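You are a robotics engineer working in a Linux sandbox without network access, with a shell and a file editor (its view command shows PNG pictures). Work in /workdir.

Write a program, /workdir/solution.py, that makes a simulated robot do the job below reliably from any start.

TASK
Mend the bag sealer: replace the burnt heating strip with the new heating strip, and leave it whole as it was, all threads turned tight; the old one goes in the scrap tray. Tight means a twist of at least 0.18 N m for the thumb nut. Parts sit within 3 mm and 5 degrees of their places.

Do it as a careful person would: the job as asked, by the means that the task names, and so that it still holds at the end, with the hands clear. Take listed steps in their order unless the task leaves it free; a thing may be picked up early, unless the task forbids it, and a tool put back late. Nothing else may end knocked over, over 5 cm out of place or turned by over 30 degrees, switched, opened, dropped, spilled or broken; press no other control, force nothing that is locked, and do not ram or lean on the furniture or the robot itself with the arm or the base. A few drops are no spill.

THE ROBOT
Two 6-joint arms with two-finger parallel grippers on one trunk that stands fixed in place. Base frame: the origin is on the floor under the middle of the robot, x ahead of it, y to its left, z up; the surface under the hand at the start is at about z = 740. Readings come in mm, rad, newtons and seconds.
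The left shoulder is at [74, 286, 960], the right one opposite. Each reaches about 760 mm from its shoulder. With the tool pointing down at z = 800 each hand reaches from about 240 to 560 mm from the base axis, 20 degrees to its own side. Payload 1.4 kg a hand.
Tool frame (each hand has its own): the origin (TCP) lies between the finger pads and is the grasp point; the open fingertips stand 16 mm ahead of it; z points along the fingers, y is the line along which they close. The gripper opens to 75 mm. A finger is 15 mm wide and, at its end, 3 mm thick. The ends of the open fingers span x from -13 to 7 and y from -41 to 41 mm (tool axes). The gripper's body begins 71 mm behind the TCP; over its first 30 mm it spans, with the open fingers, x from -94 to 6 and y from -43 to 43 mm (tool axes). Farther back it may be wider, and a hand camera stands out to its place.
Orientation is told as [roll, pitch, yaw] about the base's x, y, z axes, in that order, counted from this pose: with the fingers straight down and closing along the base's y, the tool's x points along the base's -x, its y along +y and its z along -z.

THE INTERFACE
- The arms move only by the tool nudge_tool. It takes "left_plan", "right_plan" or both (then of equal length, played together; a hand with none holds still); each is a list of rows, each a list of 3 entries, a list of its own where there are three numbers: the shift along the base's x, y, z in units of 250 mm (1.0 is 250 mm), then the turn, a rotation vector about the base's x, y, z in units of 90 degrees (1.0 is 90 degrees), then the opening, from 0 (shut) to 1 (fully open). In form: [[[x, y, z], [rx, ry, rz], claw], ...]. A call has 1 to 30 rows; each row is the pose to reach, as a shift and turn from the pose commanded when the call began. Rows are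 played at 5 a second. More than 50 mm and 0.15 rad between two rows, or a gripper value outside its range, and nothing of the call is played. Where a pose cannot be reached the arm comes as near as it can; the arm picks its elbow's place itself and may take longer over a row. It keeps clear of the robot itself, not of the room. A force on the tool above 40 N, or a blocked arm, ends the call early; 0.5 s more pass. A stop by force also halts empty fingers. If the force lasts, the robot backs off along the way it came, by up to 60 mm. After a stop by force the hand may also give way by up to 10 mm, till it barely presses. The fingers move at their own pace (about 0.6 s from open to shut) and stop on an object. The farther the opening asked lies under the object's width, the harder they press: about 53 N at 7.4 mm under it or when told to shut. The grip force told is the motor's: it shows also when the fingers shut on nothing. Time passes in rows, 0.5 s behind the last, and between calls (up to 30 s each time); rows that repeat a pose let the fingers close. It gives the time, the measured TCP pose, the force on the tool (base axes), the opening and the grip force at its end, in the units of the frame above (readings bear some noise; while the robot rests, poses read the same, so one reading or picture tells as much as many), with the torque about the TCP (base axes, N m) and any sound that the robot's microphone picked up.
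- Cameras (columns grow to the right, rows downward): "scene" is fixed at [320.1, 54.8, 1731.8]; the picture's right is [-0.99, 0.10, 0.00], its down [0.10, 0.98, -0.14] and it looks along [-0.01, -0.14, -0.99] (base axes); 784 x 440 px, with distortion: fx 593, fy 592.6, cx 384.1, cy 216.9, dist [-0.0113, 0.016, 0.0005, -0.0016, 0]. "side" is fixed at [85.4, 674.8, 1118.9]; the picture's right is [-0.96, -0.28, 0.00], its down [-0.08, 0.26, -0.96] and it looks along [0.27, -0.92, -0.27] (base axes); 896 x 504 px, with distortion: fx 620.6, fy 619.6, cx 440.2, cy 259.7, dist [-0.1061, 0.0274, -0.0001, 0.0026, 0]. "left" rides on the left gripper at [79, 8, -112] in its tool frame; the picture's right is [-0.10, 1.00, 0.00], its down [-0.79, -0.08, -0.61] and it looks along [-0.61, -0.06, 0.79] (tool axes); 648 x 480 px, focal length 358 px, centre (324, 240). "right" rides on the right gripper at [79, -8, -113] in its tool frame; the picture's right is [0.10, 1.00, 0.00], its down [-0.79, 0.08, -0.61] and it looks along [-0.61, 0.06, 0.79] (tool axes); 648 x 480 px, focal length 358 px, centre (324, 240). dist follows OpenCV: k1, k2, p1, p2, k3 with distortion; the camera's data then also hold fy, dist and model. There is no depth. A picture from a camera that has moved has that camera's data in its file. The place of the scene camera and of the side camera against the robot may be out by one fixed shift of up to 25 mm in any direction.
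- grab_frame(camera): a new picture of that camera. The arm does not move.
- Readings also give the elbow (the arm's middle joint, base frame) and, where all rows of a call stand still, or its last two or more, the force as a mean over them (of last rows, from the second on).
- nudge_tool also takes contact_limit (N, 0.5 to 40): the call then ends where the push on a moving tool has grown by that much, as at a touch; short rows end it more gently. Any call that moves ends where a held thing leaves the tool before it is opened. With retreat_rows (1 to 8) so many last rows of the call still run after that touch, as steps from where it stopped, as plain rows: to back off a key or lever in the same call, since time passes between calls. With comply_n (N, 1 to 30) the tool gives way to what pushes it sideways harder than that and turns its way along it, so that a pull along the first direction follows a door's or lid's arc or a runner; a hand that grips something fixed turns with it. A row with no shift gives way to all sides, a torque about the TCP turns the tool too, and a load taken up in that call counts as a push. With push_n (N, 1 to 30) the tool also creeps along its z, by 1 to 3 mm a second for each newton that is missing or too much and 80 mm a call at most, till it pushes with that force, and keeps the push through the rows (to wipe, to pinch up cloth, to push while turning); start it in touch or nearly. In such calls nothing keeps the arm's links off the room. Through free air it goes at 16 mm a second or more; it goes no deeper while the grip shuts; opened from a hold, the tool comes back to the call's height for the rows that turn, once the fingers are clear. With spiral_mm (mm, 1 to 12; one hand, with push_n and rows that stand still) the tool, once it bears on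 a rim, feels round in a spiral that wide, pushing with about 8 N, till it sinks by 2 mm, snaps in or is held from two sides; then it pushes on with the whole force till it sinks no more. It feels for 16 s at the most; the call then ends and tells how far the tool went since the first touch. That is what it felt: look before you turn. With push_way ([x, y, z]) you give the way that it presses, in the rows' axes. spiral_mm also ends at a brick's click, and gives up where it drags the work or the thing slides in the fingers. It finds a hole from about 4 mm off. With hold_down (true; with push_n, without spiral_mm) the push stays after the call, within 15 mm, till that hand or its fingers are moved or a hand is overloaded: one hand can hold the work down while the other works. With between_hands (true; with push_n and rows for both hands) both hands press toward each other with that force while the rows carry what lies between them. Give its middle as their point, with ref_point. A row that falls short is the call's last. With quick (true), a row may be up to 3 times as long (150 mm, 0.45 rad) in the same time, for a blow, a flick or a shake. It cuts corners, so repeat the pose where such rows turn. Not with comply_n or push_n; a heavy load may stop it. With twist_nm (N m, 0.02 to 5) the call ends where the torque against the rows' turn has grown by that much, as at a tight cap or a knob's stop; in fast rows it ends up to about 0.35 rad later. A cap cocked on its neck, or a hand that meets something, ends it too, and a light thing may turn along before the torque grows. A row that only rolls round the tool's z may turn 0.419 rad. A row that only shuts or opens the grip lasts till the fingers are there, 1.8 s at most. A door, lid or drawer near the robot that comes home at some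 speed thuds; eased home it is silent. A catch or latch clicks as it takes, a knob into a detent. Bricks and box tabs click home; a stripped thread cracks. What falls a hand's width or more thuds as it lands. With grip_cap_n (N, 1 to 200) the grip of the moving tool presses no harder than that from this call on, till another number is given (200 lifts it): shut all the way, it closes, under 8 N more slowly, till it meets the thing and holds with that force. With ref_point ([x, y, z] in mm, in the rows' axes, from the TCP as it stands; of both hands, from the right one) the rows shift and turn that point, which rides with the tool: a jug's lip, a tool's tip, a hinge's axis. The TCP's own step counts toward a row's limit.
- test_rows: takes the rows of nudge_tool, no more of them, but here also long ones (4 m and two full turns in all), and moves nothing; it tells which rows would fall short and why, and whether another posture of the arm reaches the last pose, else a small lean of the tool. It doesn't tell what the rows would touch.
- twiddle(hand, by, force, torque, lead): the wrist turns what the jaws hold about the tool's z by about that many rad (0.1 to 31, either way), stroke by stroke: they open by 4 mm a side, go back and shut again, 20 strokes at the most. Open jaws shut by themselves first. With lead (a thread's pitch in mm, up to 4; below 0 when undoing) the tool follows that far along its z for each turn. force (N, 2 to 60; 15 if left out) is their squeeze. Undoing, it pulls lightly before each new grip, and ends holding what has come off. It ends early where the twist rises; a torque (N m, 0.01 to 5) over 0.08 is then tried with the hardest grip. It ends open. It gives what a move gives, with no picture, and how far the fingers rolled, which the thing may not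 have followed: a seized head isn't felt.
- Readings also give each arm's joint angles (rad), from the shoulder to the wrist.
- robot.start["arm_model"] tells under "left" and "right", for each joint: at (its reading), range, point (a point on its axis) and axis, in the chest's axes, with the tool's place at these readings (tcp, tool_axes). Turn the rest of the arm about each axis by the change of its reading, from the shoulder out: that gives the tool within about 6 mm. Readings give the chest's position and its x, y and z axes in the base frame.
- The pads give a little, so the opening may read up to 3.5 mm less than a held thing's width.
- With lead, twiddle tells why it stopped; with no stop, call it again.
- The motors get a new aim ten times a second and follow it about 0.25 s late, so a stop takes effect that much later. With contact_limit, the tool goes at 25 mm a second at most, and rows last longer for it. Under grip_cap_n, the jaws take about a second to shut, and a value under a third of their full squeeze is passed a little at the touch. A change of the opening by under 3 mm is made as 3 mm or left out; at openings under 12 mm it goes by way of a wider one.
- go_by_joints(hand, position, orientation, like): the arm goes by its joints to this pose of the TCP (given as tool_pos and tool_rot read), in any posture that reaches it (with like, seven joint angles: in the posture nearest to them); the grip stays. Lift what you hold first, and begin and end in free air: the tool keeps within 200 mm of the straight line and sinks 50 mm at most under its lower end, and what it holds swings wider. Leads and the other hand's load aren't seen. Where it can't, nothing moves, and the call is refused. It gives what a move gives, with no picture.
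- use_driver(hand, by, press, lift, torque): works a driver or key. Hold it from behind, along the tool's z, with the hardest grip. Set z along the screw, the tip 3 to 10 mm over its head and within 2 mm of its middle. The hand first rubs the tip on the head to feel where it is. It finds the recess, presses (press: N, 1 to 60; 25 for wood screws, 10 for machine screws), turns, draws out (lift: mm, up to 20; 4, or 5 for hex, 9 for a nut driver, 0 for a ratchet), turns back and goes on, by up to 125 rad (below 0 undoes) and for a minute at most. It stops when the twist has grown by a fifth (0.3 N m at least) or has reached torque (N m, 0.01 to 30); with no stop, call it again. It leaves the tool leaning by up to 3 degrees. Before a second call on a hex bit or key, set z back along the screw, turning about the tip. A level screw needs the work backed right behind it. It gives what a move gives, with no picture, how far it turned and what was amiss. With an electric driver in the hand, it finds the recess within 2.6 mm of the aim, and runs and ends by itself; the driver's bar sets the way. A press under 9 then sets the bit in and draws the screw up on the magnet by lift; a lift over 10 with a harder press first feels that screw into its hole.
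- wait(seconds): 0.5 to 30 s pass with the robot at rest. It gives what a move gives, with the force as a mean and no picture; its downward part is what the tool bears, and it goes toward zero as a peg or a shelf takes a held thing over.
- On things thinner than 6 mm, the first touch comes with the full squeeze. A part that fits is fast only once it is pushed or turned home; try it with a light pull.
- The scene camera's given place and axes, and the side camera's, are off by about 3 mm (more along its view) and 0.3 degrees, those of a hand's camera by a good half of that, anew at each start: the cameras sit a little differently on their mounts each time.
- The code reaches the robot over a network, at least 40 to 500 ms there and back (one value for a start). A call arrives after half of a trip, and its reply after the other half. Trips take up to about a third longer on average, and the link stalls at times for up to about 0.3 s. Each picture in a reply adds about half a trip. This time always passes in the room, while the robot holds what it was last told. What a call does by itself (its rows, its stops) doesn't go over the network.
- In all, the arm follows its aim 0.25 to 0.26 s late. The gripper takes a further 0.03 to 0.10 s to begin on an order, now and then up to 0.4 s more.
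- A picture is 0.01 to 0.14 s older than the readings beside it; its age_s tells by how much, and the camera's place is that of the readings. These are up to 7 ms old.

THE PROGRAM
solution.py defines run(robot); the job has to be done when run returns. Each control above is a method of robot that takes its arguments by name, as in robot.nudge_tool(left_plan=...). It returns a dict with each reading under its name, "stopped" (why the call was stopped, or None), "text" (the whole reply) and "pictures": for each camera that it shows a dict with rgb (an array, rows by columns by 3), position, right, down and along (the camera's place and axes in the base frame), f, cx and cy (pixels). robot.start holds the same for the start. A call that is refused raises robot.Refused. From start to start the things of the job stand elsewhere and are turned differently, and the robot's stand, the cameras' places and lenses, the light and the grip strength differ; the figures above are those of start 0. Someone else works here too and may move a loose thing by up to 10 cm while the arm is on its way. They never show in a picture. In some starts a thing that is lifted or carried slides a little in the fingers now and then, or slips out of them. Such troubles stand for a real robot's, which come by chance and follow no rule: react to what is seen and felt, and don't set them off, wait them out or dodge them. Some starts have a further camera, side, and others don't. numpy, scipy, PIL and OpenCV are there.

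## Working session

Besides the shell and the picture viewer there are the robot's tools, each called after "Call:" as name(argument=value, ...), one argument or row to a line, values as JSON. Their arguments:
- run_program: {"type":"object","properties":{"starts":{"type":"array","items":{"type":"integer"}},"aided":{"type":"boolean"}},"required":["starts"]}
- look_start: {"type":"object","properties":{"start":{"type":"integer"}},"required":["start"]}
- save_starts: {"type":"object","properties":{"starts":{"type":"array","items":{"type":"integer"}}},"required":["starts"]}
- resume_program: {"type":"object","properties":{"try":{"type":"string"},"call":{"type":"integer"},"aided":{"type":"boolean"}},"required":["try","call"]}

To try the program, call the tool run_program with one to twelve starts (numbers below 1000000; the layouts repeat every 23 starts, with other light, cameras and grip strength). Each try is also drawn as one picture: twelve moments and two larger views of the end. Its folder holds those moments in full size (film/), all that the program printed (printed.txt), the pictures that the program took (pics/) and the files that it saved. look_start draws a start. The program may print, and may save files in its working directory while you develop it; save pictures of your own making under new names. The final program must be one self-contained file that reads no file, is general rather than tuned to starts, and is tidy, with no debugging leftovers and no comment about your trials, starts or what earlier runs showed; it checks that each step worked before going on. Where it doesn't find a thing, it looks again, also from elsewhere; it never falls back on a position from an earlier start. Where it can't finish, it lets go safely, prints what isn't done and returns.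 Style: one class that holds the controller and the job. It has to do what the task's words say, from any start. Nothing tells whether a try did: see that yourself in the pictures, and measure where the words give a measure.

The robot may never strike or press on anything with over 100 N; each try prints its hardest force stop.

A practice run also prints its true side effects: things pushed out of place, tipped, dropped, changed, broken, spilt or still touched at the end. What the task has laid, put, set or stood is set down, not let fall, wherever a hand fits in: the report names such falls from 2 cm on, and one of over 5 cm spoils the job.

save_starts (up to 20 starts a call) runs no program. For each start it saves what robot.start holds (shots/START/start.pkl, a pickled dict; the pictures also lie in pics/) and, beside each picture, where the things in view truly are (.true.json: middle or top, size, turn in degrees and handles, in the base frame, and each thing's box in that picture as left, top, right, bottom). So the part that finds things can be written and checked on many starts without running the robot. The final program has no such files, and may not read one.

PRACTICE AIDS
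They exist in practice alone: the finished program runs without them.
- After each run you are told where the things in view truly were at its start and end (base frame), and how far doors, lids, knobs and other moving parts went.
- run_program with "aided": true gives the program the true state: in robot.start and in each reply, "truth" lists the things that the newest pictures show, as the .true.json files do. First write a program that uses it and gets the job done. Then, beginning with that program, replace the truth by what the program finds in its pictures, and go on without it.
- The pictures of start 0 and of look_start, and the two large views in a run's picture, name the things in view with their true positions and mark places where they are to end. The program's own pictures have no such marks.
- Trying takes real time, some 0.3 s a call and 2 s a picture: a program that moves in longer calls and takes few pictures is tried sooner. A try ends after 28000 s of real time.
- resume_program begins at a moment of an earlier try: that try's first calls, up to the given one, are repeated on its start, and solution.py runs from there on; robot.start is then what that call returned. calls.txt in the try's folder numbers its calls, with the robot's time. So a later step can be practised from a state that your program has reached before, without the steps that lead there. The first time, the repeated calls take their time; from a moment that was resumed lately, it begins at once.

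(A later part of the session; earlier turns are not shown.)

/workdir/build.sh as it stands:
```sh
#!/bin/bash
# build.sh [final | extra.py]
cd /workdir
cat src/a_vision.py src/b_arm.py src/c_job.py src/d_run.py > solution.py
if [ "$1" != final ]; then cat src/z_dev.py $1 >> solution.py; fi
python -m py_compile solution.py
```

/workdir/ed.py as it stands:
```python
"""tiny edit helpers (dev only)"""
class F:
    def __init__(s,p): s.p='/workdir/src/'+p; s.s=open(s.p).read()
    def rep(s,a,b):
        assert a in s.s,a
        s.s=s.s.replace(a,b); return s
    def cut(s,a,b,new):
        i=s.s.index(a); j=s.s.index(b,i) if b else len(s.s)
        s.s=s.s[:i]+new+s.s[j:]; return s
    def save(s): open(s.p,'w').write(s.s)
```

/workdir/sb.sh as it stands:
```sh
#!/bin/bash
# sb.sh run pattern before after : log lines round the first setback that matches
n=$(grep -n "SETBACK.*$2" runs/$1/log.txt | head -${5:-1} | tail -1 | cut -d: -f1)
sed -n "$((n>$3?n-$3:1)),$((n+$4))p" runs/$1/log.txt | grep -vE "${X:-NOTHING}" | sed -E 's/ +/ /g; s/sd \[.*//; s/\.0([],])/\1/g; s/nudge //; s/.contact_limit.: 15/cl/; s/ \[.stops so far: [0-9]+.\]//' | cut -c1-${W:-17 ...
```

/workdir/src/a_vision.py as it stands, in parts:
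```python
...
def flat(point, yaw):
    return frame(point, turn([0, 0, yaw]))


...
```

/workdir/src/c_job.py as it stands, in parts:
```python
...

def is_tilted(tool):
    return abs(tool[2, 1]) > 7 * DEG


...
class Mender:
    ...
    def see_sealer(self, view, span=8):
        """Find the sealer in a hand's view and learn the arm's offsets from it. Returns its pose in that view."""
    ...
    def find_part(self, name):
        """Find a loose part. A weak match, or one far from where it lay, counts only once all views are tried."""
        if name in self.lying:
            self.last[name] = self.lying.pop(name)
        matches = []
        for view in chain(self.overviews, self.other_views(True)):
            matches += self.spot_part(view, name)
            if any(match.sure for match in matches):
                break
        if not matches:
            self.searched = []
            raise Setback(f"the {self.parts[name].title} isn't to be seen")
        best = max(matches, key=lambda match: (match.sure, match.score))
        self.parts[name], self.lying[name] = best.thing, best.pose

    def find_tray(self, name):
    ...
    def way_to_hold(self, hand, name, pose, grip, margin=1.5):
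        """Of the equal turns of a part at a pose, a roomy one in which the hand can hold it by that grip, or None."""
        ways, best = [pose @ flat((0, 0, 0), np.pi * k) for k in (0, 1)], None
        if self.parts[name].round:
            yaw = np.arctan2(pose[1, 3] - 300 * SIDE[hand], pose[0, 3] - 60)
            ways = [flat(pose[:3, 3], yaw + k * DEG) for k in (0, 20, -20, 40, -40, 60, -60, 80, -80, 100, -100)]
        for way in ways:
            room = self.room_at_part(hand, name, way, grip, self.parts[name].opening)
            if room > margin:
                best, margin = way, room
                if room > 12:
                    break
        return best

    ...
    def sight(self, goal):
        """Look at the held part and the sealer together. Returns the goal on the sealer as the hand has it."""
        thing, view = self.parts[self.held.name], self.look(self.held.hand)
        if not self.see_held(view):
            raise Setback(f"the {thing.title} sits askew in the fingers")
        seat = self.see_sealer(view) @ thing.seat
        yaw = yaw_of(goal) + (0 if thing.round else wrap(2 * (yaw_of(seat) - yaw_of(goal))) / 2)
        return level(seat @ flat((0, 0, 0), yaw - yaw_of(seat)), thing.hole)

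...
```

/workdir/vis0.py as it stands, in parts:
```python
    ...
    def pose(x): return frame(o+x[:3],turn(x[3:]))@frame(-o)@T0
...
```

```bash
cd /workdir; cat fake.py; cat fakeall.sh; time bash fakeall.sh | cut -c1-250
```

```text
"""Dry run of the planning with a kinematic stand-in for the robot (dev only)."""
import sys, pickle, json, glob, time, numpy as np
from types import SimpleNamespace as NS
src=''.join(open('/workdir/src/'+f).read() for f in ('a_vision.py','b_arm.py','c_job.py','d_run.py'))
S=NS(); G={'L':lambda *a:0,'tw':lambda *a:0}; exec(compile(src,'sol','exec'),G); globals().update(G)
def truth(s):
    d={}
    for f in glob.glob(f'/workdir/shots/{s}/**/*.true.json',recursive=True):
        for t in json.load(open(f))['things']:
            if 'centre' in t: d.setdefault(t['name'],t)
    return d
class Fake(Mender):
    def __init__(self,s):
        st=pickle.load(open(f'/workdir/shots/{s}/start.pkl','rb')); self.now={}
        self.state=st
        self.now={h:Mender.reading(self,h) for h in SIDE}
        Mender.__init__(self,NS(start=st,grab_frame=self.grab)); self.T=truth(s); self.notes=[]; self.rows=0
    def reading(self,h): return self.now[h]
    def play(self,hand,poses,openings=None,touching=False,**o):
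        openings=np.broadcast_to(self.opening[hand] if openings is None else openings,len(poses)); self.opening[hand]=float(openings[-1])
        for p in poses:
            if linkage(hand,p)[2]<-8: self.notes.append('LIMIT%.0f'%linkage(hand,p)[2]); break
        lf=self.T.get('bag sealer leaflet',dict(centre=(2000,0),yaw=-90,size=(0,0))); Q=flat((*lf['centre'][:2],740),np.radians(lf['yaw'])); Q=Q@flat((0,0,0),np.pi*(Q[0,1]<0))
        blk=[(Q@frame((0,-lf['size'][1]/2,0),turn([-28*DEG,0,0])),(-210,0,0),(210,20,300))]
        self.leaf=min(getattr(self,'leaf',999),min(gap(arm_balls(hand,p,30),blk) for p in poses[::2]+poses[-1:]))
        self.now[hand]=self.sent[hand]=poses[-1]; self.rows+=len(poses)+3.5
        self.state=dict(self.state); self.state[hand+'_finger_force']=0; self.state[f'{hand}_grip_width']=max(self.opening[hand],self.width)
    width=24
    def grasp(self,name,hand,pose): self.width=2*PARTS[name].half[1]-1; Mender.grasp(self,name,hand,pose); self.width=24; self.notes.append(f'{name}:{hand[0]}{np.degrees(np.arccos(-self.tool(hand)[2,2])):.0f}')
    def check_grip(self): pass
    def shut_on(self,thing,hand): self.set_fingers(hand,0); return True
    def look(self,hand): return Mender.look(self,hand) if sys._getframe(1).f_code.co_name in ('look_over','<listcomp>') else None
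    def see_sealer(self,v,span=8): return self.sealer()
    def see_part(self,v,name,guess): return guess
    def see_held(self,v): return True
    def comes_off(self,name,hand,pose):
        if 'old' in self.fitted: self.hold(name,hand,pose); del self.fitted[name]; return True
    def moment(self,hand): return 1.0*any(self.fitted.get(n)==0 and n not in self.tight for n in NUTS)
    def check_seat(self,*a): pass
    def is_seated(self,*a): return True
    def tray_moved(self,n): return False
    def find_things(self): self.go_home()
    def plan_turning(self,name):
        p=Mender.plan_turning(self,name); 0; return p
    def put(self,pose,tray=None): self.notes.append('->(%.0f,%.0f)'%(*pose[:2,3],)); Mender.put(self,pose)
    def grab(self,camera):
        p=dict(self.robot.start['pictures'][camera]); p['rgb']=np.full_like(p['rgb'],150)
        if camera!='scene':
            T=self.now[camera]@self.camera[camera]; p.update(position=T[:3,3],right=T[:3,0],down=T[:3,1],along=T[:3,2])
        return dict(pictures={camera:p})
    def spot_sealer(self,v): return self.sealer()
    def survey(self):
        self.surveyed=True; T=self.T; [self.play(h,[HOME[h]]) for h in SIDE]; self.look_over(); c=T['strip cover']
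        self.belief[12:]=*c['centre'][:2],np.radians(c['yaw']+180)
        for k,n in (('spares','spares tray'),('scrap','scrap tray')): self.lying[k]=flat((*T[n]['centre'][:2],744),np.radians(T[n]['yaw']))
        n=T['new heating strip']; self.lying['new']=flat((*n['centre'][:2],n['centre'][2]+4.5),np.radians(n['yaw']))
if __name__=='__main__':
    for s in (map(int,sys.argv[1:]) if sys.argv[1:] else range(23)):
        m=Fake(s); t=time.process_time()
        try: m.run(); r='ok'
        except Setback as e: r='SETBACK '+str(e)
        print(s,r,' '.join(m.notes),'t%.0f cpu%.0f leaf%.0f'%(m.rows*.2,time.process_time()-t,m.leaf),flush=True)
for i in "0 1 2 3 4 5 6 7 8 9 10" "11 12 13 14 15 16 17 18 19 20 21 22"; do python fake.py $i > /tmp/f_${i%% *}.txt 2>&1 & done; wait; cat /tmp/f_0.txt /tmp/f_11.txt | grep -v "is mended" | uniq -c | cut -c5-250
  1 0 ok ->(315,10) ->(300,-50) cover:r0 ->(375,-95) old:r0 ->(326,146) new:r0 cover:r0 front:l25 rear:r10 t717 cpu5 leaf100
  1 1 ok ->(330,145) ->(300,-290) cover:r0 ->(390,85) old:l20 ->(383,282) new:r0 cover:r0 front:l15 rear:r0 t706 cpu7 leaf102
  1 2 ok ->(420,145) ->(300,-290) cover:r0 ->(345,-50) old:l10 ->(366,228) new:r0 cover:r0 front:l15 rear:r10 t709 cpu6 leaf103
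  1 3 ok ->(360,100) ->(285,-260) cover:r0 ->(300,-410) old:r0 ->(375,-80) old:l0 ->(377,194) new:r0 cover:r0 front:l20 rear:r10 t747 cpu9 leaf102
  1 4 ok ->(300,160) ->(300,-260) cover:r0 ->(345,-20) old:l0 ->(344,268) new:r0 cover:r0 front:l15 rear:r0 t704 cpu6 leaf999
  1 5 ok ->(300,175) ->(300,-275) cover:r0 ->(345,-35) old:l0 ->(391,277) new:r0 cover:r0 front:l15 rear:r10 t710 cpu6 leaf97
  1 6 ok ->(375,40) ->(375,-50) cover:r0 ->(240,190) old:r0 ->(300,-125) old:l0 ->(438,143) new:r0 cover:r0 front:l25 rear:r0 t736 cpu11 leaf138
  1 7 ok ->(345,25) ->(330,-50) cover:r0 ->(375,-95) old:r0 ->(364,136) new:r0 cover:r0 front:r15 rear:r0 t676 cpu5 leaf88
  1 8 ok ->(390,175) ->(330,-245) cover:r0 ->(405,-230) old:l10 ->(383,276) new:r0 cover:r0 front:l15 rear:r15 t710 cpu9 leaf999
  1 9 ok new:r24 ->(270,-155) ->(405,250) ->(255,-380) cover:r0 ->(375,55) old:r0 ->(326,144) new:r0 cover:r0 front:l15 rear:r10 t740 cpu7 leaf105
  1 10 ok ->(315,-35) ->(300,-365) cover:r0 ->(405,55) old:r0 ->(390,-260) old:r30 ->(396,159) new:r0 cover:r0 front:r15 rear:r15 t713 cpu8 leaf999
  1 11 ok ->(300,85) ->(345,-320) cover:r0 ->(330,-125) old:l10 ->(361,200) new:r0 cover:r0 front:l15 rear:r15 t686 cpu7 leaf107
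  1 12 ok ->(315,70) ->(330,-5) cover:r0 ->(525,-110) old:r0 ->(319,157) new:r0 cover:r0 front:l15 rear:r0 t685 cpu11 leaf46
  1 13 ok ->(300,85) ->(360,-290) cover:r0 ->(360,-95) old:l20 ->(385,193) new:r0 cover:r0 front:l15 rear:r15 t697 cpu6 leaf94
  1 14 ok ->(375,145) ->(315,-275) cover:r0 ->(225,-215) old:r0 ->(450,25) old:l0 ->(406,271) new:r0 cover:r0 front:l35 rear:r0 t758 cpu8 leaf999
  1 15 ok ->(330,-5) ->(240,-380) cover:r0 ->(420,70) old:r0 ->(348,146) new:r0 cover:r0 front:r15 rear:r10 t707 cpu7 leaf134
  1 16 ok ->(345,250) ->(345,-335) cover:r0 ->(345,-140) old:r0 ->(338,145) new:r0 cover:r0 front:l15 rear:r15 t678 cpu6 leaf100
  1 17 ok ->(420,370) ->(315,-200) cover:r0 ->(285,-290) old:l0 ->(461,255) new:r0 cover:r0 front:l15 rear:r10 t730 cpu10 leaf999
  1 18 ok ->(375,40) ->(300,-350) cover:r0 ->(345,-185) old:r0 ->(336,150) new:r0 cover:r0 front:r15 rear:r15 t688 cpu6 leaf999
  1 19 ok ->(345,10) ->(315,-380) cover:r0 ->(360,-200) old:r0 ->(361,126) new:r0 cover:r0 front:r15 rear:r10 t705 cpu5 leaf99
  1 20 ok ->(390,85) ->(300,-440) cover:r0 ->(240,-200) old:r0 ->(405,10) old:l0 ->(433,180) new:r0 cover:r0 front:r30 rear:r15 t733 cpu7 leaf999
  1 21 ok ->(420,250) ->(375,-275) cover:r0 ->(375,-80) old:r0 ->(347,146) new:r0 cover:r0 front:l15 rear:r10 t699 cpu5 leaf71
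  1 22 ok ->(315,85) ->(315,-380) cover:r0 ->(330,-200) old:r0 ->(390,85) old:l0 ->(338,276) new:r0 cover:r0 front:l15 rear:r10 t749 cpu8 leaf82
real	1m27.503s
user	2m44.828s
sys	0m0.914s
```

```bash
cd /workdir; cat > fix8.py <<'E'
from ed import F
F('c_job.py').rep('''def is_tilted(tool):''','''def aligned(pose, other):
    """Of a symmetric part's two equal poses, the one whose x points more like the other's."""
    return pose @ flat((0, 0, 0), np.pi * (pose[:3, 0] @ other[:3, 0] < 0))


def is_tilted(tool):''').rep('''            seat = self.see_sealer(view) @ thing.seat
            seat = seat @ flat((0, 0, 0), np.pi * (seat[:3, 0] @ pose[:3, 0] < 0))
''','''            seat = aligned(self.see_sealer(view) @ thing.seat, pose)
''').rep('''self.parts[name], self.lying[name] = best.thing, best.pose
''','''self.parts[name], self.lying[name] = best.thing, aligned(best.pose, self.last.get(name, best.pose))
''').rep('''                if room > 12:
''','''                if room > (12 if self.parts[name].round else 8):
''').save()
E
python fix8.py; cp /tmp/f_0.txt /tmp/g_0.txt; cp /tmp/f_11.txt /tmp/g_11.txt; bash fakeall.sh > /dev/null; diff <(cat /tmp/g_0.txt /tmp/g_11.txt | sed 's/ t[0-9]* cpu.*//') <(cat /tmp/f_0.txt /tmp/f_11.txt| sed 's/ t[0-9]* cpu.*//'); awk 'length>120' src/[a-d]*.py; ./build.sh
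```

```text
(no output)
```

Call:
run_program(
  starts=[136,137,138,139,140,141,142,143,144,145,146,147],
)

```text
start 136: the program ran to its end; ended at 828 s after 398 calls; force stops 0; side effects: none; picture: runs/062_start136/film.png
truly, at the start (base frame, mm): bag sealer middle [487.0, -99.0, 803.0], turned -82.0 degrees; new heating strip middle [270.0, -209.0, 748.0], turned -94.0 degrees; strip cover middle [487.0, -71.0, 823.0], turned -82.0 degrees; thumb nut middle [472.0, 36.0, 836.0], turned -82.0 degrees; thumb nut middle [502.0, -177.0, 836.0], turned -82.0 degrees; burnt heating strip middle [487.0, -71.0, 821.0], turned -82.0 degrees; scrap tray top [347.0, 146.0, 744.0], turned 180.0 degrees; spares tray middle [249.0, -181.0, 748.0], turned -80.0 degrees; scrap tray middle [347.0, 146.0, 748.0], turned 180.0 degrees; sealer arm middle [529.0, -370.0, 958.0], turned to 140.0 degrees (shut 0.0, open 140.0); bag sealer leaflet middle [672.0, -124.0, 873.0], turned -89.0 degrees
truly, at the end (base frame, mm): bag sealer middle [487.0, -99.0, 803.0], turned -82.0 degrees; new heating strip middle [487.0, -70.0, 821.0], turned -81.0 degrees; strip cover middle [487.0, -69.0, 823.0], turned -81.0 degrees; thumb nut middle [471.0, 37.0, 836.0], turned -139.0 degrees; thumb nut middle [502.0, -177.0, 836.0], turned -141.0 degrees; burnt heating strip middle [354.0, 142.0, 748.0], turned 179.0 degrees; scrap tray top [347.0, 146.0, 744.0], turned 180.0 degrees; sealer arm middle [530.0, -370.0, 958.0], turned to 140.0 degrees (shut 0.0, open 140.0); spares tray middle [249.0, -181.0, 748.0], turned -80.0 degrees; scrap tray middle [347.0, 146.0, 748.0], turned 180.0 degrees
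truly, parts that move: sealer arm turns from 0 (shut) to 140 (open) degrees: 140 at the start, 140 to 140 on the way, 140 at the end
The sealer is mended.
cpu 31

start 137: the program ran to its end; ended at 872 s after 396 calls; force stops 0; side effects: none; picture: runs/062_start137/film.png
truly, at the start (base frame, mm): bag sealer middle [478.0, -62.0, 803.0], turned -90.0 degrees; new heating strip middle [248.0, -108.0, 748.0], turned -100.0 degrees; strip cover middle [482.0, -34.0, 823.0], turned -90.0 degrees; thumb nut middle [483.0, 74.0, 836.0], turned -90.0 degrees; thumb nut middle [482.0, -142.0, 836.0], turned -90.0 degrees; scrap tray top [338.0, 276.0, 744.0], turned -171.0 degrees; spares tray middle [243.0, -107.0, 748.0], turned -100.0 degrees; sealer arm middle [481.0, -336.0, 958.0], turned to 140.0 degrees (shut 0.0, open 140.0); scrap tray middle [338.0, 276.0, 748.0], turned -171.0 degrees; bag sealer leaflet middle [674.0, 7.0, 873.0], turned -93.0 degrees
truly, at the end (base frame, mm): bag sealer middle [478.0, -62.0, 803.0], turned -90.0 degrees; new heating strip middle [482.0, -33.0, 821.0], turned -90.0 degrees; strip cover middle [482.0, -33.0, 823.0], turned -90.0 degrees; thumb nut middle [482.0, 74.0, 836.0], turned -151.0 degrees; thumb nut middle [481.0, -142.0, 836.0], turned -141.0 degrees; burnt heating strip middle [345.0, 272.0, 748.0], turned 8.0 degrees; scrap tray top [338.0, 276.0, 744.0], turned -171.0 degrees; sealer arm middle [481.0, -336.0, 958.0], turned to 140.0 degrees (shut 0.0, open 140.0); scrap tray middle [338.0, 276.0, 748.0], turned -171.0 degrees; spares tray middle [243.0, -107.0, 748.0], turned -100.0 degrees
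truly, parts that move: sealer arm turns from 0 (shut) to 140 (open) degrees: 140 at the start, 140 to 140 on the way, 140 at the end
The sealer is mended.
cpu 32

start 138: the program ran to its end; ended at 843 s after 386 calls; force stops 0; side effects: none; picture: runs/062_start138/film.png
truly, at the start (base frame, mm): bag sealer middle [472.0, -126.0, 803.0], turned -97.0 degrees; new heating strip middle [277.0, -247.0, 748.0], turned -95.0 degrees; strip cover middle [480.0, -98.0, 823.0], turned -97.0 degrees; thumb nut middle [493.0, 9.0, 836.0], turned -97.0 degrees; thumb nut middle [466.0, -206.0, 836.0], turned -97.0 degrees; burnt heating strip middle [480.0, -98.0, 821.0], turned -97.0 degrees; scrap tray top [326.0, 146.0, 744.0], turned 174.0 degrees; sealer arm middle [441.0, -398.0, 958.0], turned to 140.0 degrees (shut 0.0, open 140.0); spares tray middle [256.0, -241.0, 748.0], turned -101.0 degrees; scrap tray middle [326.0, 146.0, 748.0], turned 174.0 degrees; bag sealer leaflet middle [674.0, -124.0, 873.0], turned -91.0 degrees
truly, at the end (base frame, mm): bag sealer middle [471.0, -125.0, 803.0], turned -97.0 degrees; new heating strip middle [479.0, -97.0, 821.0], turned -97.0 degrees; strip cover middle [480.0, -97.0, 823.0], turned -97.0 degrees; thumb nut middle [491.0, 9.0, 836.0], turned -99.0 degrees; thumb nut middle [466.0, -205.0, 836.0], turned -145.0 degrees; burnt heating strip middle [329.0, 149.0, 748.0], turned 175.0 degrees; scrap tray top [326.0, 146.0, 744.0], turned 174.0 degrees; sealer arm middle [443.0, -398.0, 958.0], turned to 140.0 degrees (shut 0.0, open 140.0); spares tray middle [256.0, -241.0, 748.0], turned -101.0 degrees; scrap tray middle [326.0, 146.0, 748.0], turned 174.0 degrees
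truly, parts that move: sealer arm turns from 0 (shut) to 140 (open) degrees: 140 at the start, 140 to 140 on the way, 140 at the end
The sealer is mended.
cpu 30

start 139: the program ran to its end; ended at 1004 s after 475 calls; force stops 0; side effects: none; picture: runs/062_start139/film.png
truly, at the start (base frame, mm): bag sealer middle [468.0, -73.0, 803.0], turned -99.0 degrees; new heating strip middle [283.0, -43.0, 748.0], turned 107.0 degrees; strip cover middle [476.0, -46.0, 823.0], turned -99.0 degrees; thumb nut middle [493.0, 60.0, 836.0], turned -99.0 degrees; thumb nut middle [460.0, -153.0, 836.0], turned -99.0 degrees; scrap tray top [383.0, 282.0, 744.0], turned -174.0 degrees; sealer arm middle [431.0, -345.0, 958.0], turned to 140.0 degrees (shut 0.0, open 140.0); spares tray middle [295.0, -78.0, 748.0], turned -86.0 degrees; scrap tray middle [383.0, 282.0, 748.0], turned -174.0 degrees
truly, at the end (base frame, mm): bag sealer middle [469.0, -74.0, 803.0], turned -99.0 degrees; new heating strip middle [478.0, -46.0, 821.0], turned 81.0 degrees; strip cover middle [477.0, -46.0, 823.0], turned -98.0 degrees; thumb nut middle [493.0, 60.0, 836.0], turned -138.0 degrees; thumb nut middle [460.0, -153.0, 836.0], turned -167.0 degrees; burnt heating strip middle [386.0, 279.0, 748.0], turned 5.0 degrees; scrap tray top [383.0, 282.0, 744.0], turned -174.0 degrees; sealer arm middle [431.0, -345.0, 958.0], turned to 140.0 degrees (shut 0.0, open 140.0); scrap tray middle [383.0, 282.0, 748.0], turned -174.0 degrees; spares tray middle [295.0, -78.0, 748.0], turned -86.0 degrees
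truly, parts that move: sealer arm turns from 0 (shut) to 140 (open) degrees: 140 at the start, 140 to 140 on the way, 140 at the end
Setback: the strip cover isn't down on both studs.
The sealer is mended.
cpu 52

start 140: the program ran to its end; ended at 851 s after 379 calls; force stops 0; side effects: none; picture: runs/062_start140/film.png
truly, at the start (base frame, mm): bag sealer middle [446.0, -79.0, 803.0], turned -88.0 degrees; new heating strip middle [237.0, -75.0, 748.0], turned -92.0 degrees; strip cover middle [449.0, -51.0, 823.0], turned -88.0 degrees; thumb nut middle [445.0, 57.0, 836.0], turned -88.0 degrees; thumb nut middle [454.0, -159.0, 836.0], turned -88.0 degrees; scrap tray top [366.0, 228.0, 744.0], turned -161.0 degrees; spares tray middle [232.0, -75.0, 748.0], turned -92.0 degrees; sealer arm middle [461.0, -353.0, 958.0], turned to 140.0 degrees (shut 0.0, open 140.0); scrap tray middle [366.0, 228.0, 748.0], turned -161.0 degrees; bag sealer leaflet middle [673.0, -18.0, 873.0], turned -95.0 degrees
truly, at the end (base frame, mm): bag sealer middle [446.0, -79.0, 803.0], turned -88.0 degrees; new heating strip middle [450.0, -51.0, 821.0], turned -88.0 degrees; strip cover middle [450.0, -50.0, 823.0], turned -88.0 degrees; thumb nut middle [444.0, 57.0, 836.0], turned -137.0 degrees; thumb nut middle [454.0, -159.0, 836.0], turned -128.0 degrees; burnt heating strip middle [368.0, 224.0, 748.0], turned 20.0 degrees; scrap tray top [366.0, 228.0, 744.0], turned -161.0 degrees; sealer arm middle [462.0, -353.0, 958.0], turned to 140.0 degrees (shut 0.0, open 140.0); scrap tray middle [366.0, 228.0, 748.0], turned -161.0 degrees; spares tray middle [232.0, -75.0, 748.0], turned -92.0 degrees
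truly, parts that move: sealer arm turns from 0 (shut) to 140 (open) degrees: 140 at the start, 140 to 140 on the way, 140 at the end
Setback: the strip cover isn't where it was.
The sealer is mended.
cpu 35

start 141: the program ran to its end; ended at 910 s after 354 calls; force stops 0; side effects: none; picture: runs/062_start141/film.png
truly, at the start (base frame, mm): bag sealer middle [467.0, -121.0, 803.0], turned -98.0 degrees; new heating strip middle [275.0, -66.0, 748.0], turned -90.0 degrees; strip cover middle [475.0, -94.0, 823.0], turned -98.0 degrees; thumb nut middle [490.0, 13.0, 836.0], turned -98.0 degrees; thumb nut middle [460.0, -201.0, 836.0], turned -98.0 degrees; scrap tray top [377.0, 194.0, 744.0], turned 180.0 degrees; sealer arm middle [432.0, -393.0, 958.0], turned to 140.0 degrees (shut 0.0, open 140.0); spares tray middle [270.0, -66.0, 748.0], turned -90.0 degrees; scrap tray middle [377.0, 194.0, 748.0], turned 180.0 degrees; bag sealer leaflet middle [672.0, -107.0, 873.0], turned -93.0 degrees
truly, at the end (base frame, mm): bag sealer middle [466.0, -121.0, 803.0], turned -98.0 degrees; new heating strip middle [475.0, -94.0, 821.0], turned -98.0 degrees; strip cover middle [475.0, -93.0, 823.0], turned -98.0 degrees; thumb nut middle [489.0, 13.0, 836.0], turned -162.0 degrees; thumb nut middle [459.0, -201.0, 836.0], turned -136.0 degrees; burnt heating strip middle [403.0, 174.0, 748.0], turned -2.0 degrees; scrap tray top [377.0, 194.0, 744.0], turned 180.0 degrees; sealer arm middle [432.0, -393.0, 958.0], turned to 140.0 degrees (shut 0.0, open 140.0); scrap tray middle [377.0, 194.0, 748.0], turned 180.0 degrees; spares tray middle [270.0, -66.0, 748.0], turned -90.0 degrees
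truly, parts that move: sealer arm turns from 0 (shut) to 140 (open) degrees: 140 at the start, 140 to 140 on the way, 140 at the end
The sealer is mended.
cpu 29

start 142: the program ran to its end; ended at 850 s after 369 calls; force stops 0; side effects: none; picture: runs/062_start142/film.png
truly, at the start (base frame, mm): bag sealer middle [442.0, -47.0, 803.0], turned -97.0 degrees; new heating strip middle [243.0, -80.0, 748.0], turned 88.0 degrees; strip cover middle [450.0, -20.0, 823.0], turned -97.0 degrees; thumb nut middle [463.0, 87.0, 836.0], turned -97.0 degrees; thumb nut middle [436.0, -127.0, 836.0], turned -97.0 degrees; burnt heating strip middle [450.0, -20.0, 821.0], turned -97.0 degrees; scrap tray top [344.0, 268.0, 744.0], turned 178.0 degrees; sealer arm middle [410.0, -319.0, 958.0], turned to 140.0 degrees (shut 0.0, open 140.0); scrap tray middle [344.0, 268.0, 748.0], turned 178.0 degrees; spares tray middle [248.0, -53.0, 748.0], turned -90.0 degrees; bag sealer leaflet middle [675.0, 57.0, 873.0], turned -85.0 degrees
truly, at the end (base frame, mm): bag sealer middle [442.0, -47.0, 803.0], turned -97.0 degrees; new heating strip middle [450.0, -19.0, 821.0], turned 82.0 degrees; strip cover middle [449.0, -19.0, 823.0], turned -98.0 degrees; thumb nut middle [464.0, 88.0, 836.0], turned -154.0 degrees; thumb nut middle [436.0, -127.0, 836.0], turned -169.0 degrees; burnt heating strip middle [358.0, 264.0, 748.0], turned -2.0 degrees; scrap tray top [344.0, 268.0, 744.0], turned 178.0 degrees; sealer arm middle [411.0, -319.0, 958.0], turned to 140.0 degrees (shut 0.0, open 140.0); scrap tray middle [344.0, 268.0, 748.0], turned 178.0 degrees; spares tray middle [248.0, -53.0, 748.0], turned -90.0 degrees
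truly, parts that move: sealer arm turns from 0 (shut) to 140 (open) degrees: 140 at the start, 140 to 140 on the way, 140 at the end
The sealer is mended.
cpu 42

start 143: the program ran to its end; ended at 976 s after 381 calls; force stops 0; side effects: none; picture: runs/062_start143/film.png
truly, at the start (base frame, mm): bag sealer middle [445.0, -44.0, 803.0], turned -89.0 degrees; new heating strip middle [221.0, -89.0, 748.0], turned 93.0 degrees; strip cover middle [449.0, -16.0, 823.0], turned -89.0 degrees; thumb nut middle [447.0, 92.0, 836.0], turned -89.0 degrees; thumb nut middle [451.0, -124.0, 836.0], turned -89.0 degrees; burnt heating strip middle [449.0, -16.0, 821.0], turned -89.0 degrees; scrap tray top [391.0, 277.0, 744.0], turned 177.0 degrees; spares tray middle [245.0, -61.0, 748.0], turned -99.0 degrees; sealer arm middle [454.0, -318.0, 958.0], turned to 140.0 degrees (shut 0.0, open 140.0); scrap tray middle [391.0, 277.0, 748.0], turned 177.0 degrees; bag sealer leaflet middle [671.0, -83.0, 873.0], turned -106.0 degrees
truly, at the end (base frame, mm): bag sealer middle [445.0, -44.0, 803.0], turned -89.0 degrees; new heating strip middle [449.0, -15.0, 821.0], turned 91.0 degrees; strip cover middle [449.0, -16.0, 823.0], turned -89.0 degrees; thumb nut middle [446.0, 92.0, 836.0], turned -151.0 degrees; thumb nut middle [450.0, -124.0, 836.0], turned -134.0 degrees; burnt heating strip middle [404.0, 279.0, 748.0], turned -4.0 degrees; scrap tray top [391.0, 277.0, 744.0], turned 177.0 degrees; sealer arm middle [454.0, -318.0, 958.0], turned to 140.0 degrees (shut 0.0, open 140.0); scrap tray middle [391.0, 277.0, 748.0], turned 177.0 degrees; spares tray middle [244.0, -61.0, 748.0], turned -99.0 degrees
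truly, parts that move: sealer arm turns from 0 (shut) to 140 (open) degrees: 140 at the start, 140 to 140 on the way, 140 at the end
Setback: the new strip isn't where it was.
The sealer is mended.
cpu 38

start 144: the program ran to its end; ended at 816 s after 374 calls; force stops 0; side effects: none; picture: runs/062_start144/film.png
truly, at the start (base frame, mm): bag sealer middle [460.0, -120.0, 803.0], turned -104.0 degrees; new heating strip middle [254.0, -145.0, 748.0], turned 95.0 degrees; strip cover middle [471.0, -94.0, 823.0], turned -104.0 degrees; thumb nut middle [497.0, 11.0, 836.0], turned -104.0 degrees; thumb nut middle [445.0, -199.0, 836.0], turned -104.0 degrees; scrap tray top [438.0, 143.0, 744.0], turned -180.0 degrees; sealer arm middle [397.0, -387.0, 958.0], turned to 140.0 degrees (shut 0.0, open 140.0); spares tray middle [281.0, -122.0, 748.0], turned -84.0 degrees; scrap tray middle [438.0, 143.0, 748.0], turned -180.0 degrees; bag sealer leaflet middle [722.0, -174.0, 873.0], turned -100.0 degrees
truly, at the end (base frame, mm): bag sealer middle [459.0, -120.0, 803.0], turned -104.0 degrees; new heating strip middle [470.0, -93.0, 821.0], turned 76.0 degrees; strip cover middle [236.0, -460.0, 745.0], turned 91.0 degrees; thumb nut middle [421.0, 254.0, 747.0], turned -48.0 degrees; thumb nut middle [381.0, -50.0, 747.0], turned -42.0 degrees; burnt heating strip middle [428.0, 121.0, 751.0], turned 180.0 degrees; scrap tray top [438.0, 143.0, 744.0], turned -180.0 degrees; sealer arm middle [398.0, -387.0, 958.0], turned to 140.0 degrees (shut 0.0, open 140.0); spares tray middle [281.0, -122.0, 748.0], turned -84.0 degrees; scrap tray middle [438.0, 143.0, 748.0], turned -180.0 degrees
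truly, parts that move: sealer arm turns from 0 (shut) to 140 (open) degrees: 140 at the start, 140 to 140 on the way, 140 at the end
Setback: the burnt strip slipped out of the fingers.
Setback: the burnt strip isn't where it was.
Setback: the burnt strip isn't where it was.
Setback: the strip cover isn't where it was.
Setback: no free way for the right hand.
Setback: no free way for the right hand.
Setback: no free way for the right hand.
Setback: no free way for the right hand.
Setback: no free way for the right hand.
Setback: no free way for the right hand.
Setback: no free way for the right hand.
Not done: fit the strip cover; screw the front nut on; screw the rear nut on.
cpu 114

start 145: the program ran to its end; ended at 909 s after 348 calls; force stops 0; side effects: none; picture: runs/062_start145/film.png
truly, at the start (base frame, mm): bag sealer middle [441.0, -194.0, 803.0], turned -113.0 degrees; new heating strip middle [246.0, -168.0, 748.0], turned -89.0 degrees; strip cover middle [456.0, -170.0, 823.0], turned -113.0 degrees; thumb nut middle [497.0, -70.0, 836.0], turned -113.0 degrees; thumb nut middle [414.0, -270.0, 836.0], turned -113.0 degrees; scrap tray top [364.0, 136.0, 744.0], turned -165.0 degrees; sealer arm middle [339.0, -449.0, 958.0], turned to 140.0 degrees (shut 0.0, open 140.0); scrap tray middle [364.0, 136.0, 748.0], turned -165.0 degrees; spares tray middle [241.0, -168.0, 748.0], turned -89.0 degrees; bag sealer leaflet middle [674.0, -147.0, 873.0], turned -93.0 degrees
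truly, at the end (base frame, mm): bag sealer middle [441.0, -194.0, 803.0], turned -113.0 degrees; new heating strip middle [456.0, -169.0, 821.0], turned -113.0 degrees; strip cover middle [457.0, -170.0, 823.0], turned -113.0 degrees; thumb nut middle [498.0, -71.0, 836.0], turned -166.0 degrees; thumb nut middle [414.0, -270.0, 836.0], turned -147.0 degrees; burnt heating strip middle [369.0, 143.0, 748.0], turned -165.0 degrees; scrap tray top [364.0, 136.0, 744.0], turned -165.0 degrees; sealer arm middle [338.0, -448.0, 958.0], turned to 140.0 degrees (shut 0.0, open 140.0); spares tray middle [241.0, -168.0, 748.0], turned -89.0 degrees; scrap tray middle [364.0, 136.0, 748.0], turned -165.0 degrees
truly, parts that move: sealer arm turns from 0 (shut) to 140 (open) degrees: 140 at the start, 140 to 140 on the way, 140 at the end
The sealer is mended.
cpu 27

start 146: the program ran to its end; ended at 820 s after 352 calls; force stops 0; side effects: none; picture: runs/062_start146/film.png
truly, at the start (base frame, mm): bag sealer middle [466.0, -62.0, 803.0], turned -75.0 degrees; new heating strip middle [288.0, -2.0, 748.0], turned -88.0 degrees; strip cover middle [462.0, -34.0, 823.0], turned -75.0 degrees; thumb nut middle [435.0, 70.0, 836.0], turned -75.0 degrees; thumb nut middle [490.0, -139.0, 836.0], turned -75.0 degrees; burnt heating strip middle [462.0, -34.0, 821.0], turned -75.0 degrees; scrap tray top [383.0, 276.0, 744.0], turned -176.0 degrees; spares tray middle [284.0, -27.0, 748.0], turned -97.0 degrees; sealer arm middle [539.0, -327.0, 958.0], turned to 140.0 degrees (shut 0.0, open 140.0); scrap tray middle [383.0, 276.0, 748.0], turned -176.0 degrees
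truly, at the end (base frame, mm): bag sealer middle [465.0, -62.0, 803.0], turned -75.0 degrees; new heating strip middle [462.0, -34.0, 821.0], turned -75.0 degrees; strip cover middle [462.0, -34.0, 823.0], turned -75.0 degrees; thumb nut middle [434.0, 70.0, 836.0], turned -129.0 degrees; thumb nut middle [490.0, -139.0, 836.0], turned -110.0 degrees; burnt heating strip middle [388.0, 268.0, 748.0], turned 3.0 degrees; scrap tray top [383.0, 276.0, 744.0], turned -176.0 degrees; scrap tray middle [383.0, 276.0, 748.0], turned -176.0 degrees; sealer arm middle [539.0, -326.0, 958.0], turned to 140.0 degrees (shut 0.0, open 140.0); spares tray middle [284.0, -27.0, 748.0], turned -97.0 degrees
truly, parts that move: sealer arm turns from 0 (shut) to 140 (open) degrees: 140 at the start, 140 to 140 on the way, 140 at the end
The sealer is mended.
cpu 35

start 147: the program ran to its end; ended at 997 s after 471 calls; force stops 0; side effects: none; picture: runs/062_start147/film.png
truly, at the start (base frame, mm): bag sealer middle [434.0, -133.0, 803.0], turned -99.0 degrees; new heating strip middle [178.0, -143.0, 744.0], turned 90.0 degrees; strip cover middle [443.0, -106.0, 823.0], turned -99.0 degrees; thumb nut middle [460.0, 0.0, 836.0], turned -99.0 degrees; thumb nut middle [425.0, -213.0, 836.0], turned -99.0 degrees; scrap tray top [326.0, 144.0, 744.0], turned -178.0 degrees; sealer arm middle [394.0, -405.0, 958.0], turned to 140.0 degrees (shut 0.0, open 140.0); scrap tray middle [326.0, 144.0, 748.0], turned -178.0 degrees; spares tray middle [271.0, -161.0, 748.0], turned -92.0 degrees
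truly, at the end (base frame, mm): bag sealer middle [434.0, -133.0, 803.0], turned -99.0 degrees; strip cover middle [443.0, -106.0, 823.0], turned -99.0 degrees; thumb nut middle [460.0, 1.0, 836.0], turned -150.0 degrees; thumb nut middle [425.0, -213.0, 836.0], turned -137.0 degrees; burnt heating strip middle [329.0, 141.0, 748.0], turned -179.0 degrees; scrap tray top [326.0, 144.0, 744.0], turned -178.0 degrees; sealer arm middle [395.0, -404.0, 958.0], turned to 140.0 degrees (shut 0.0, open 140.0); spares tray middle [271.0, -161.0, 748.0], turned -92.0 degrees; scrap tray middle [326.0, 144.0, 748.0], turned -178.0 degrees
truly, parts that move: sealer arm turns from 0 (shut) to 140 (open) degrees: 140 at the start, 140 to 140 on the way, 140 at the end
Setback: the strip cover isn't down on both studs.
The sealer is mended.
cpu 51
```

```bash
cd /workdir; X="locate" W=330 ./sb.sh 062_start144 "cover isn't where" 12 45 1; grep -n "spot " runs/062_start144/log.txt | cut -c1-120
```

```text
 594.6 #248 seated [-1.19 -0.41 -0.91] [-1.27 2.16 4.01]
 594.6 #248 CHECKPOINT install 248
 594.6 #248 > install cover
 594.6 #248 > fetch cover
 594.6 #248 > approach cover
 599.1 #249 l n15 d[-249.5 374.8 89.3] r[ 0.7 15.4 56.7] -> [224.9, 399.5, 994.8] F[-0.3, 0.5, 0.1] M[0, 0.03, 0] w74.8 0N 
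 602.8 #250 r n14 d[ -25.1 -129.1 -206. ] r[-2.6 2.3 58.8] -> [222.2, -466.4, 786.4] F[0.7, -0.1, -0.1] M[0.04, 0.02, 0.02] w43.8 0N 
 602.8 #251 !! SETBACK approach the strip cover isn't where it was
 602.8 #251 > regroup
 602.8 #251 > regroup
 605.2 #252 r n3 d[ 0. -0. -0.] r[-0. -0. 0.] -> [222, -465.9, 786.3] F[-0.3, -0.1, 0.4] M[0, 0, 0.01] w53.9 0N 
 606.8 #253 r n4 d[-0.2 0.5 27.6] r[ 0.2 0. -0. ] -> [220.3, -464.6, 811.9] F[0.5, -1.2, 0.8] M[-0.02, 0.02, 0] w53.9 0N 
 606.8 #253 > find_things
 612.1 #254 r n22 d[ 32.6 152.7 170.3] r[ 2.6 -1.8 -51.4] -> [253.3, -311.8, 983.8] F[-0.4, 0.1, -0.2] M[-0.03, 0, 0] w53.9 0N 
 613.7 #255 r n4 d[ -8.6 -25.7 4.7] r[ 0.5 0.3 -7.4] -> [244.4, -336.6, 986.9] F[-0.6, -0.1, -0.6] M[0.01, 0, -0.02] w53.9 0N 
 613.7 #258 shift [12.24 13.98 6.22 0. 0. -1.71] mount [-1.11 -0.08 0.38] [ 4.43 0.8 -2.79] {'spares': '[ 276. -124. 744.] [ 0. 0. 94.]', 'scrap': '[440. 136. 744.] [0. 0. 0.]', 'cover': '[ 308.9 -475.8 751. ] [ 0. 0. 48.8]', 'front': '[424.9 247.7 754. ] [-0. -0. -0.]', 'old': '[428.7 115.3 758. ] [-0. -0. -1.6]', 'rear': '[377
 613.7 #258 CHECKPOINT regroup 258
 613.7 #258 CHECKPOINT regroup 258
 613.7 #258 > install cover
 613.7 #258 > fetch cover
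 613.7 #258 > park cover
 613.7 #258 > way_to_park cover
 613.7 #258 spot right [ 225. -425. 751.] [ 0. 0. -90.1] cpu 1.85
 613.7 #258 > approach cover
 613.7 #258 !! SETBACK approach no free way for the right hand
 613.7 #258 > regroup
 613.7 #258 > regroup
 613.7 #258 > find_things
 613.7 #261 shift [12.21 13.99 6.33 0. 0. -1.71] mount [-1.11 -0.08 0.38] [ 4.43 0.8 -2.79] {'spares': '[ 276. -124. 744.] [ 0. 0. 94.]', 'scrap': '[436. 136. 744.] [0. 0. 0.]', 'cover': '[ 308.9 -475.9 751. ] [ 0. 0. 48.9]', 'front': '[424.9 247.7 754. ] [-0. -0. -0.]', 'old': '[428.7 115.3 758. ] [-0. -0. -1.6]', 'rear': '[377
 628.3 #263 l n4 d[ 37.7 19.4 -44.6] r[ 9.7 -17.5 7.2] -> [264.8, 420.3, 951.5] F[0.3, -0.7, 0.2] M[0, -0.02, 0] w74.8 0N 
 630.8 #265 l n7 d[ 19.1 -166.2 -1.1] r[ -0.3 0.2 -42. ] -> [282, 254.3, 949] F[0.4, -0.5, 0.2] M[-0.01, 0.02, -0.01] w74.8 0N 
 633.1 #267 l n6 d[ 6.5 -166.3 0.3] r[ -0. -0.1 -31.6] -> [291.5, 89, 950.1] F[1.3, -0.8, 0.9] M[0.02, 0, 0.02] w74.8 0N 
 635.8 #269 l n8 d[132.5 168. -1.4] r[ 0.1 0.3 35.9] -> [422.6, 256.8, 949.1] F[-0.9, 0.1, -0.6] M[-0.04, -0.03, 0.04] w74.8 0N 
 638.0 #271 l n6 d[ 4.9 -166.5 -0.9] r[ -0.1 0.1 -22.5] -> [427.1, 90.7, 948.2] F[-1.3, 0.2, -0.4] M[0, 0.02, 0.04] w74.8 0N 
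 640.3 #273 l n6 d[ -26.2 -157.3 -1.1] r[ 0.2 0.2 -18. ] -> [400.8, -67, 947] F[-0.3, 1.8, -1.2] M[0.01, 0.03, 0] w74.8 0N 
28:  34.0 #20    spot right [360. -50. 749.] [ 0.   0.  89.5] cpu 0.54
30:  34.0 #20    spot right [ 255. -410.  751.] [ 0.   0.  59.5] cpu 3.36
32:  34.0 #20    spot left [420. 250. 754.] [ 0.   0.  -7.9] cpu 0.1
94: 188.1 #71    spot right [ 300. -140.  753.] [ 0.   0.  89.4] cpu 0.62
96: 188.1 #71    spot right [ 255. -410.  751.] [ 0.   0.  59.4] cpu 2.71
98: 188.1 #71    spot right [375. -50. 754.] [  0.    0.  118.4] cpu 0.24
159: 344.6 #123    spot right [ 255. -410.  751.] [ 0.   0.  59.4] cpu 5.19
184: 376.6 #137    spot right [ 300. -140.  753.] [ 0.   0.  89.7] cpu 0.65
244: 425.7 #153    spot right [ 300. -140.  758.] [ 0.   0.  89.7] cpu 0.56
441: 613.7 #258    spot right [ 225. -425.  751.] [  0.    0.  -90.1] cpu 1.85
474: 653.3 #283    spot right [ 240. -470.  751.] [  0.    0.  -90.1] cpu 2.1
509: 693.6 #310    spot right [ 240. -485.  751.] [  0.    0.  -90.1] cpu 3.88
544: 735.5 #337    spot right [ 240. -470.  751.] [  0.    0.  -90.1] cpu 0.62
595: 795.7 #365    spot right [ 225. -470.  751.] [  0.    0.  -90.1] cpu 1.32
```

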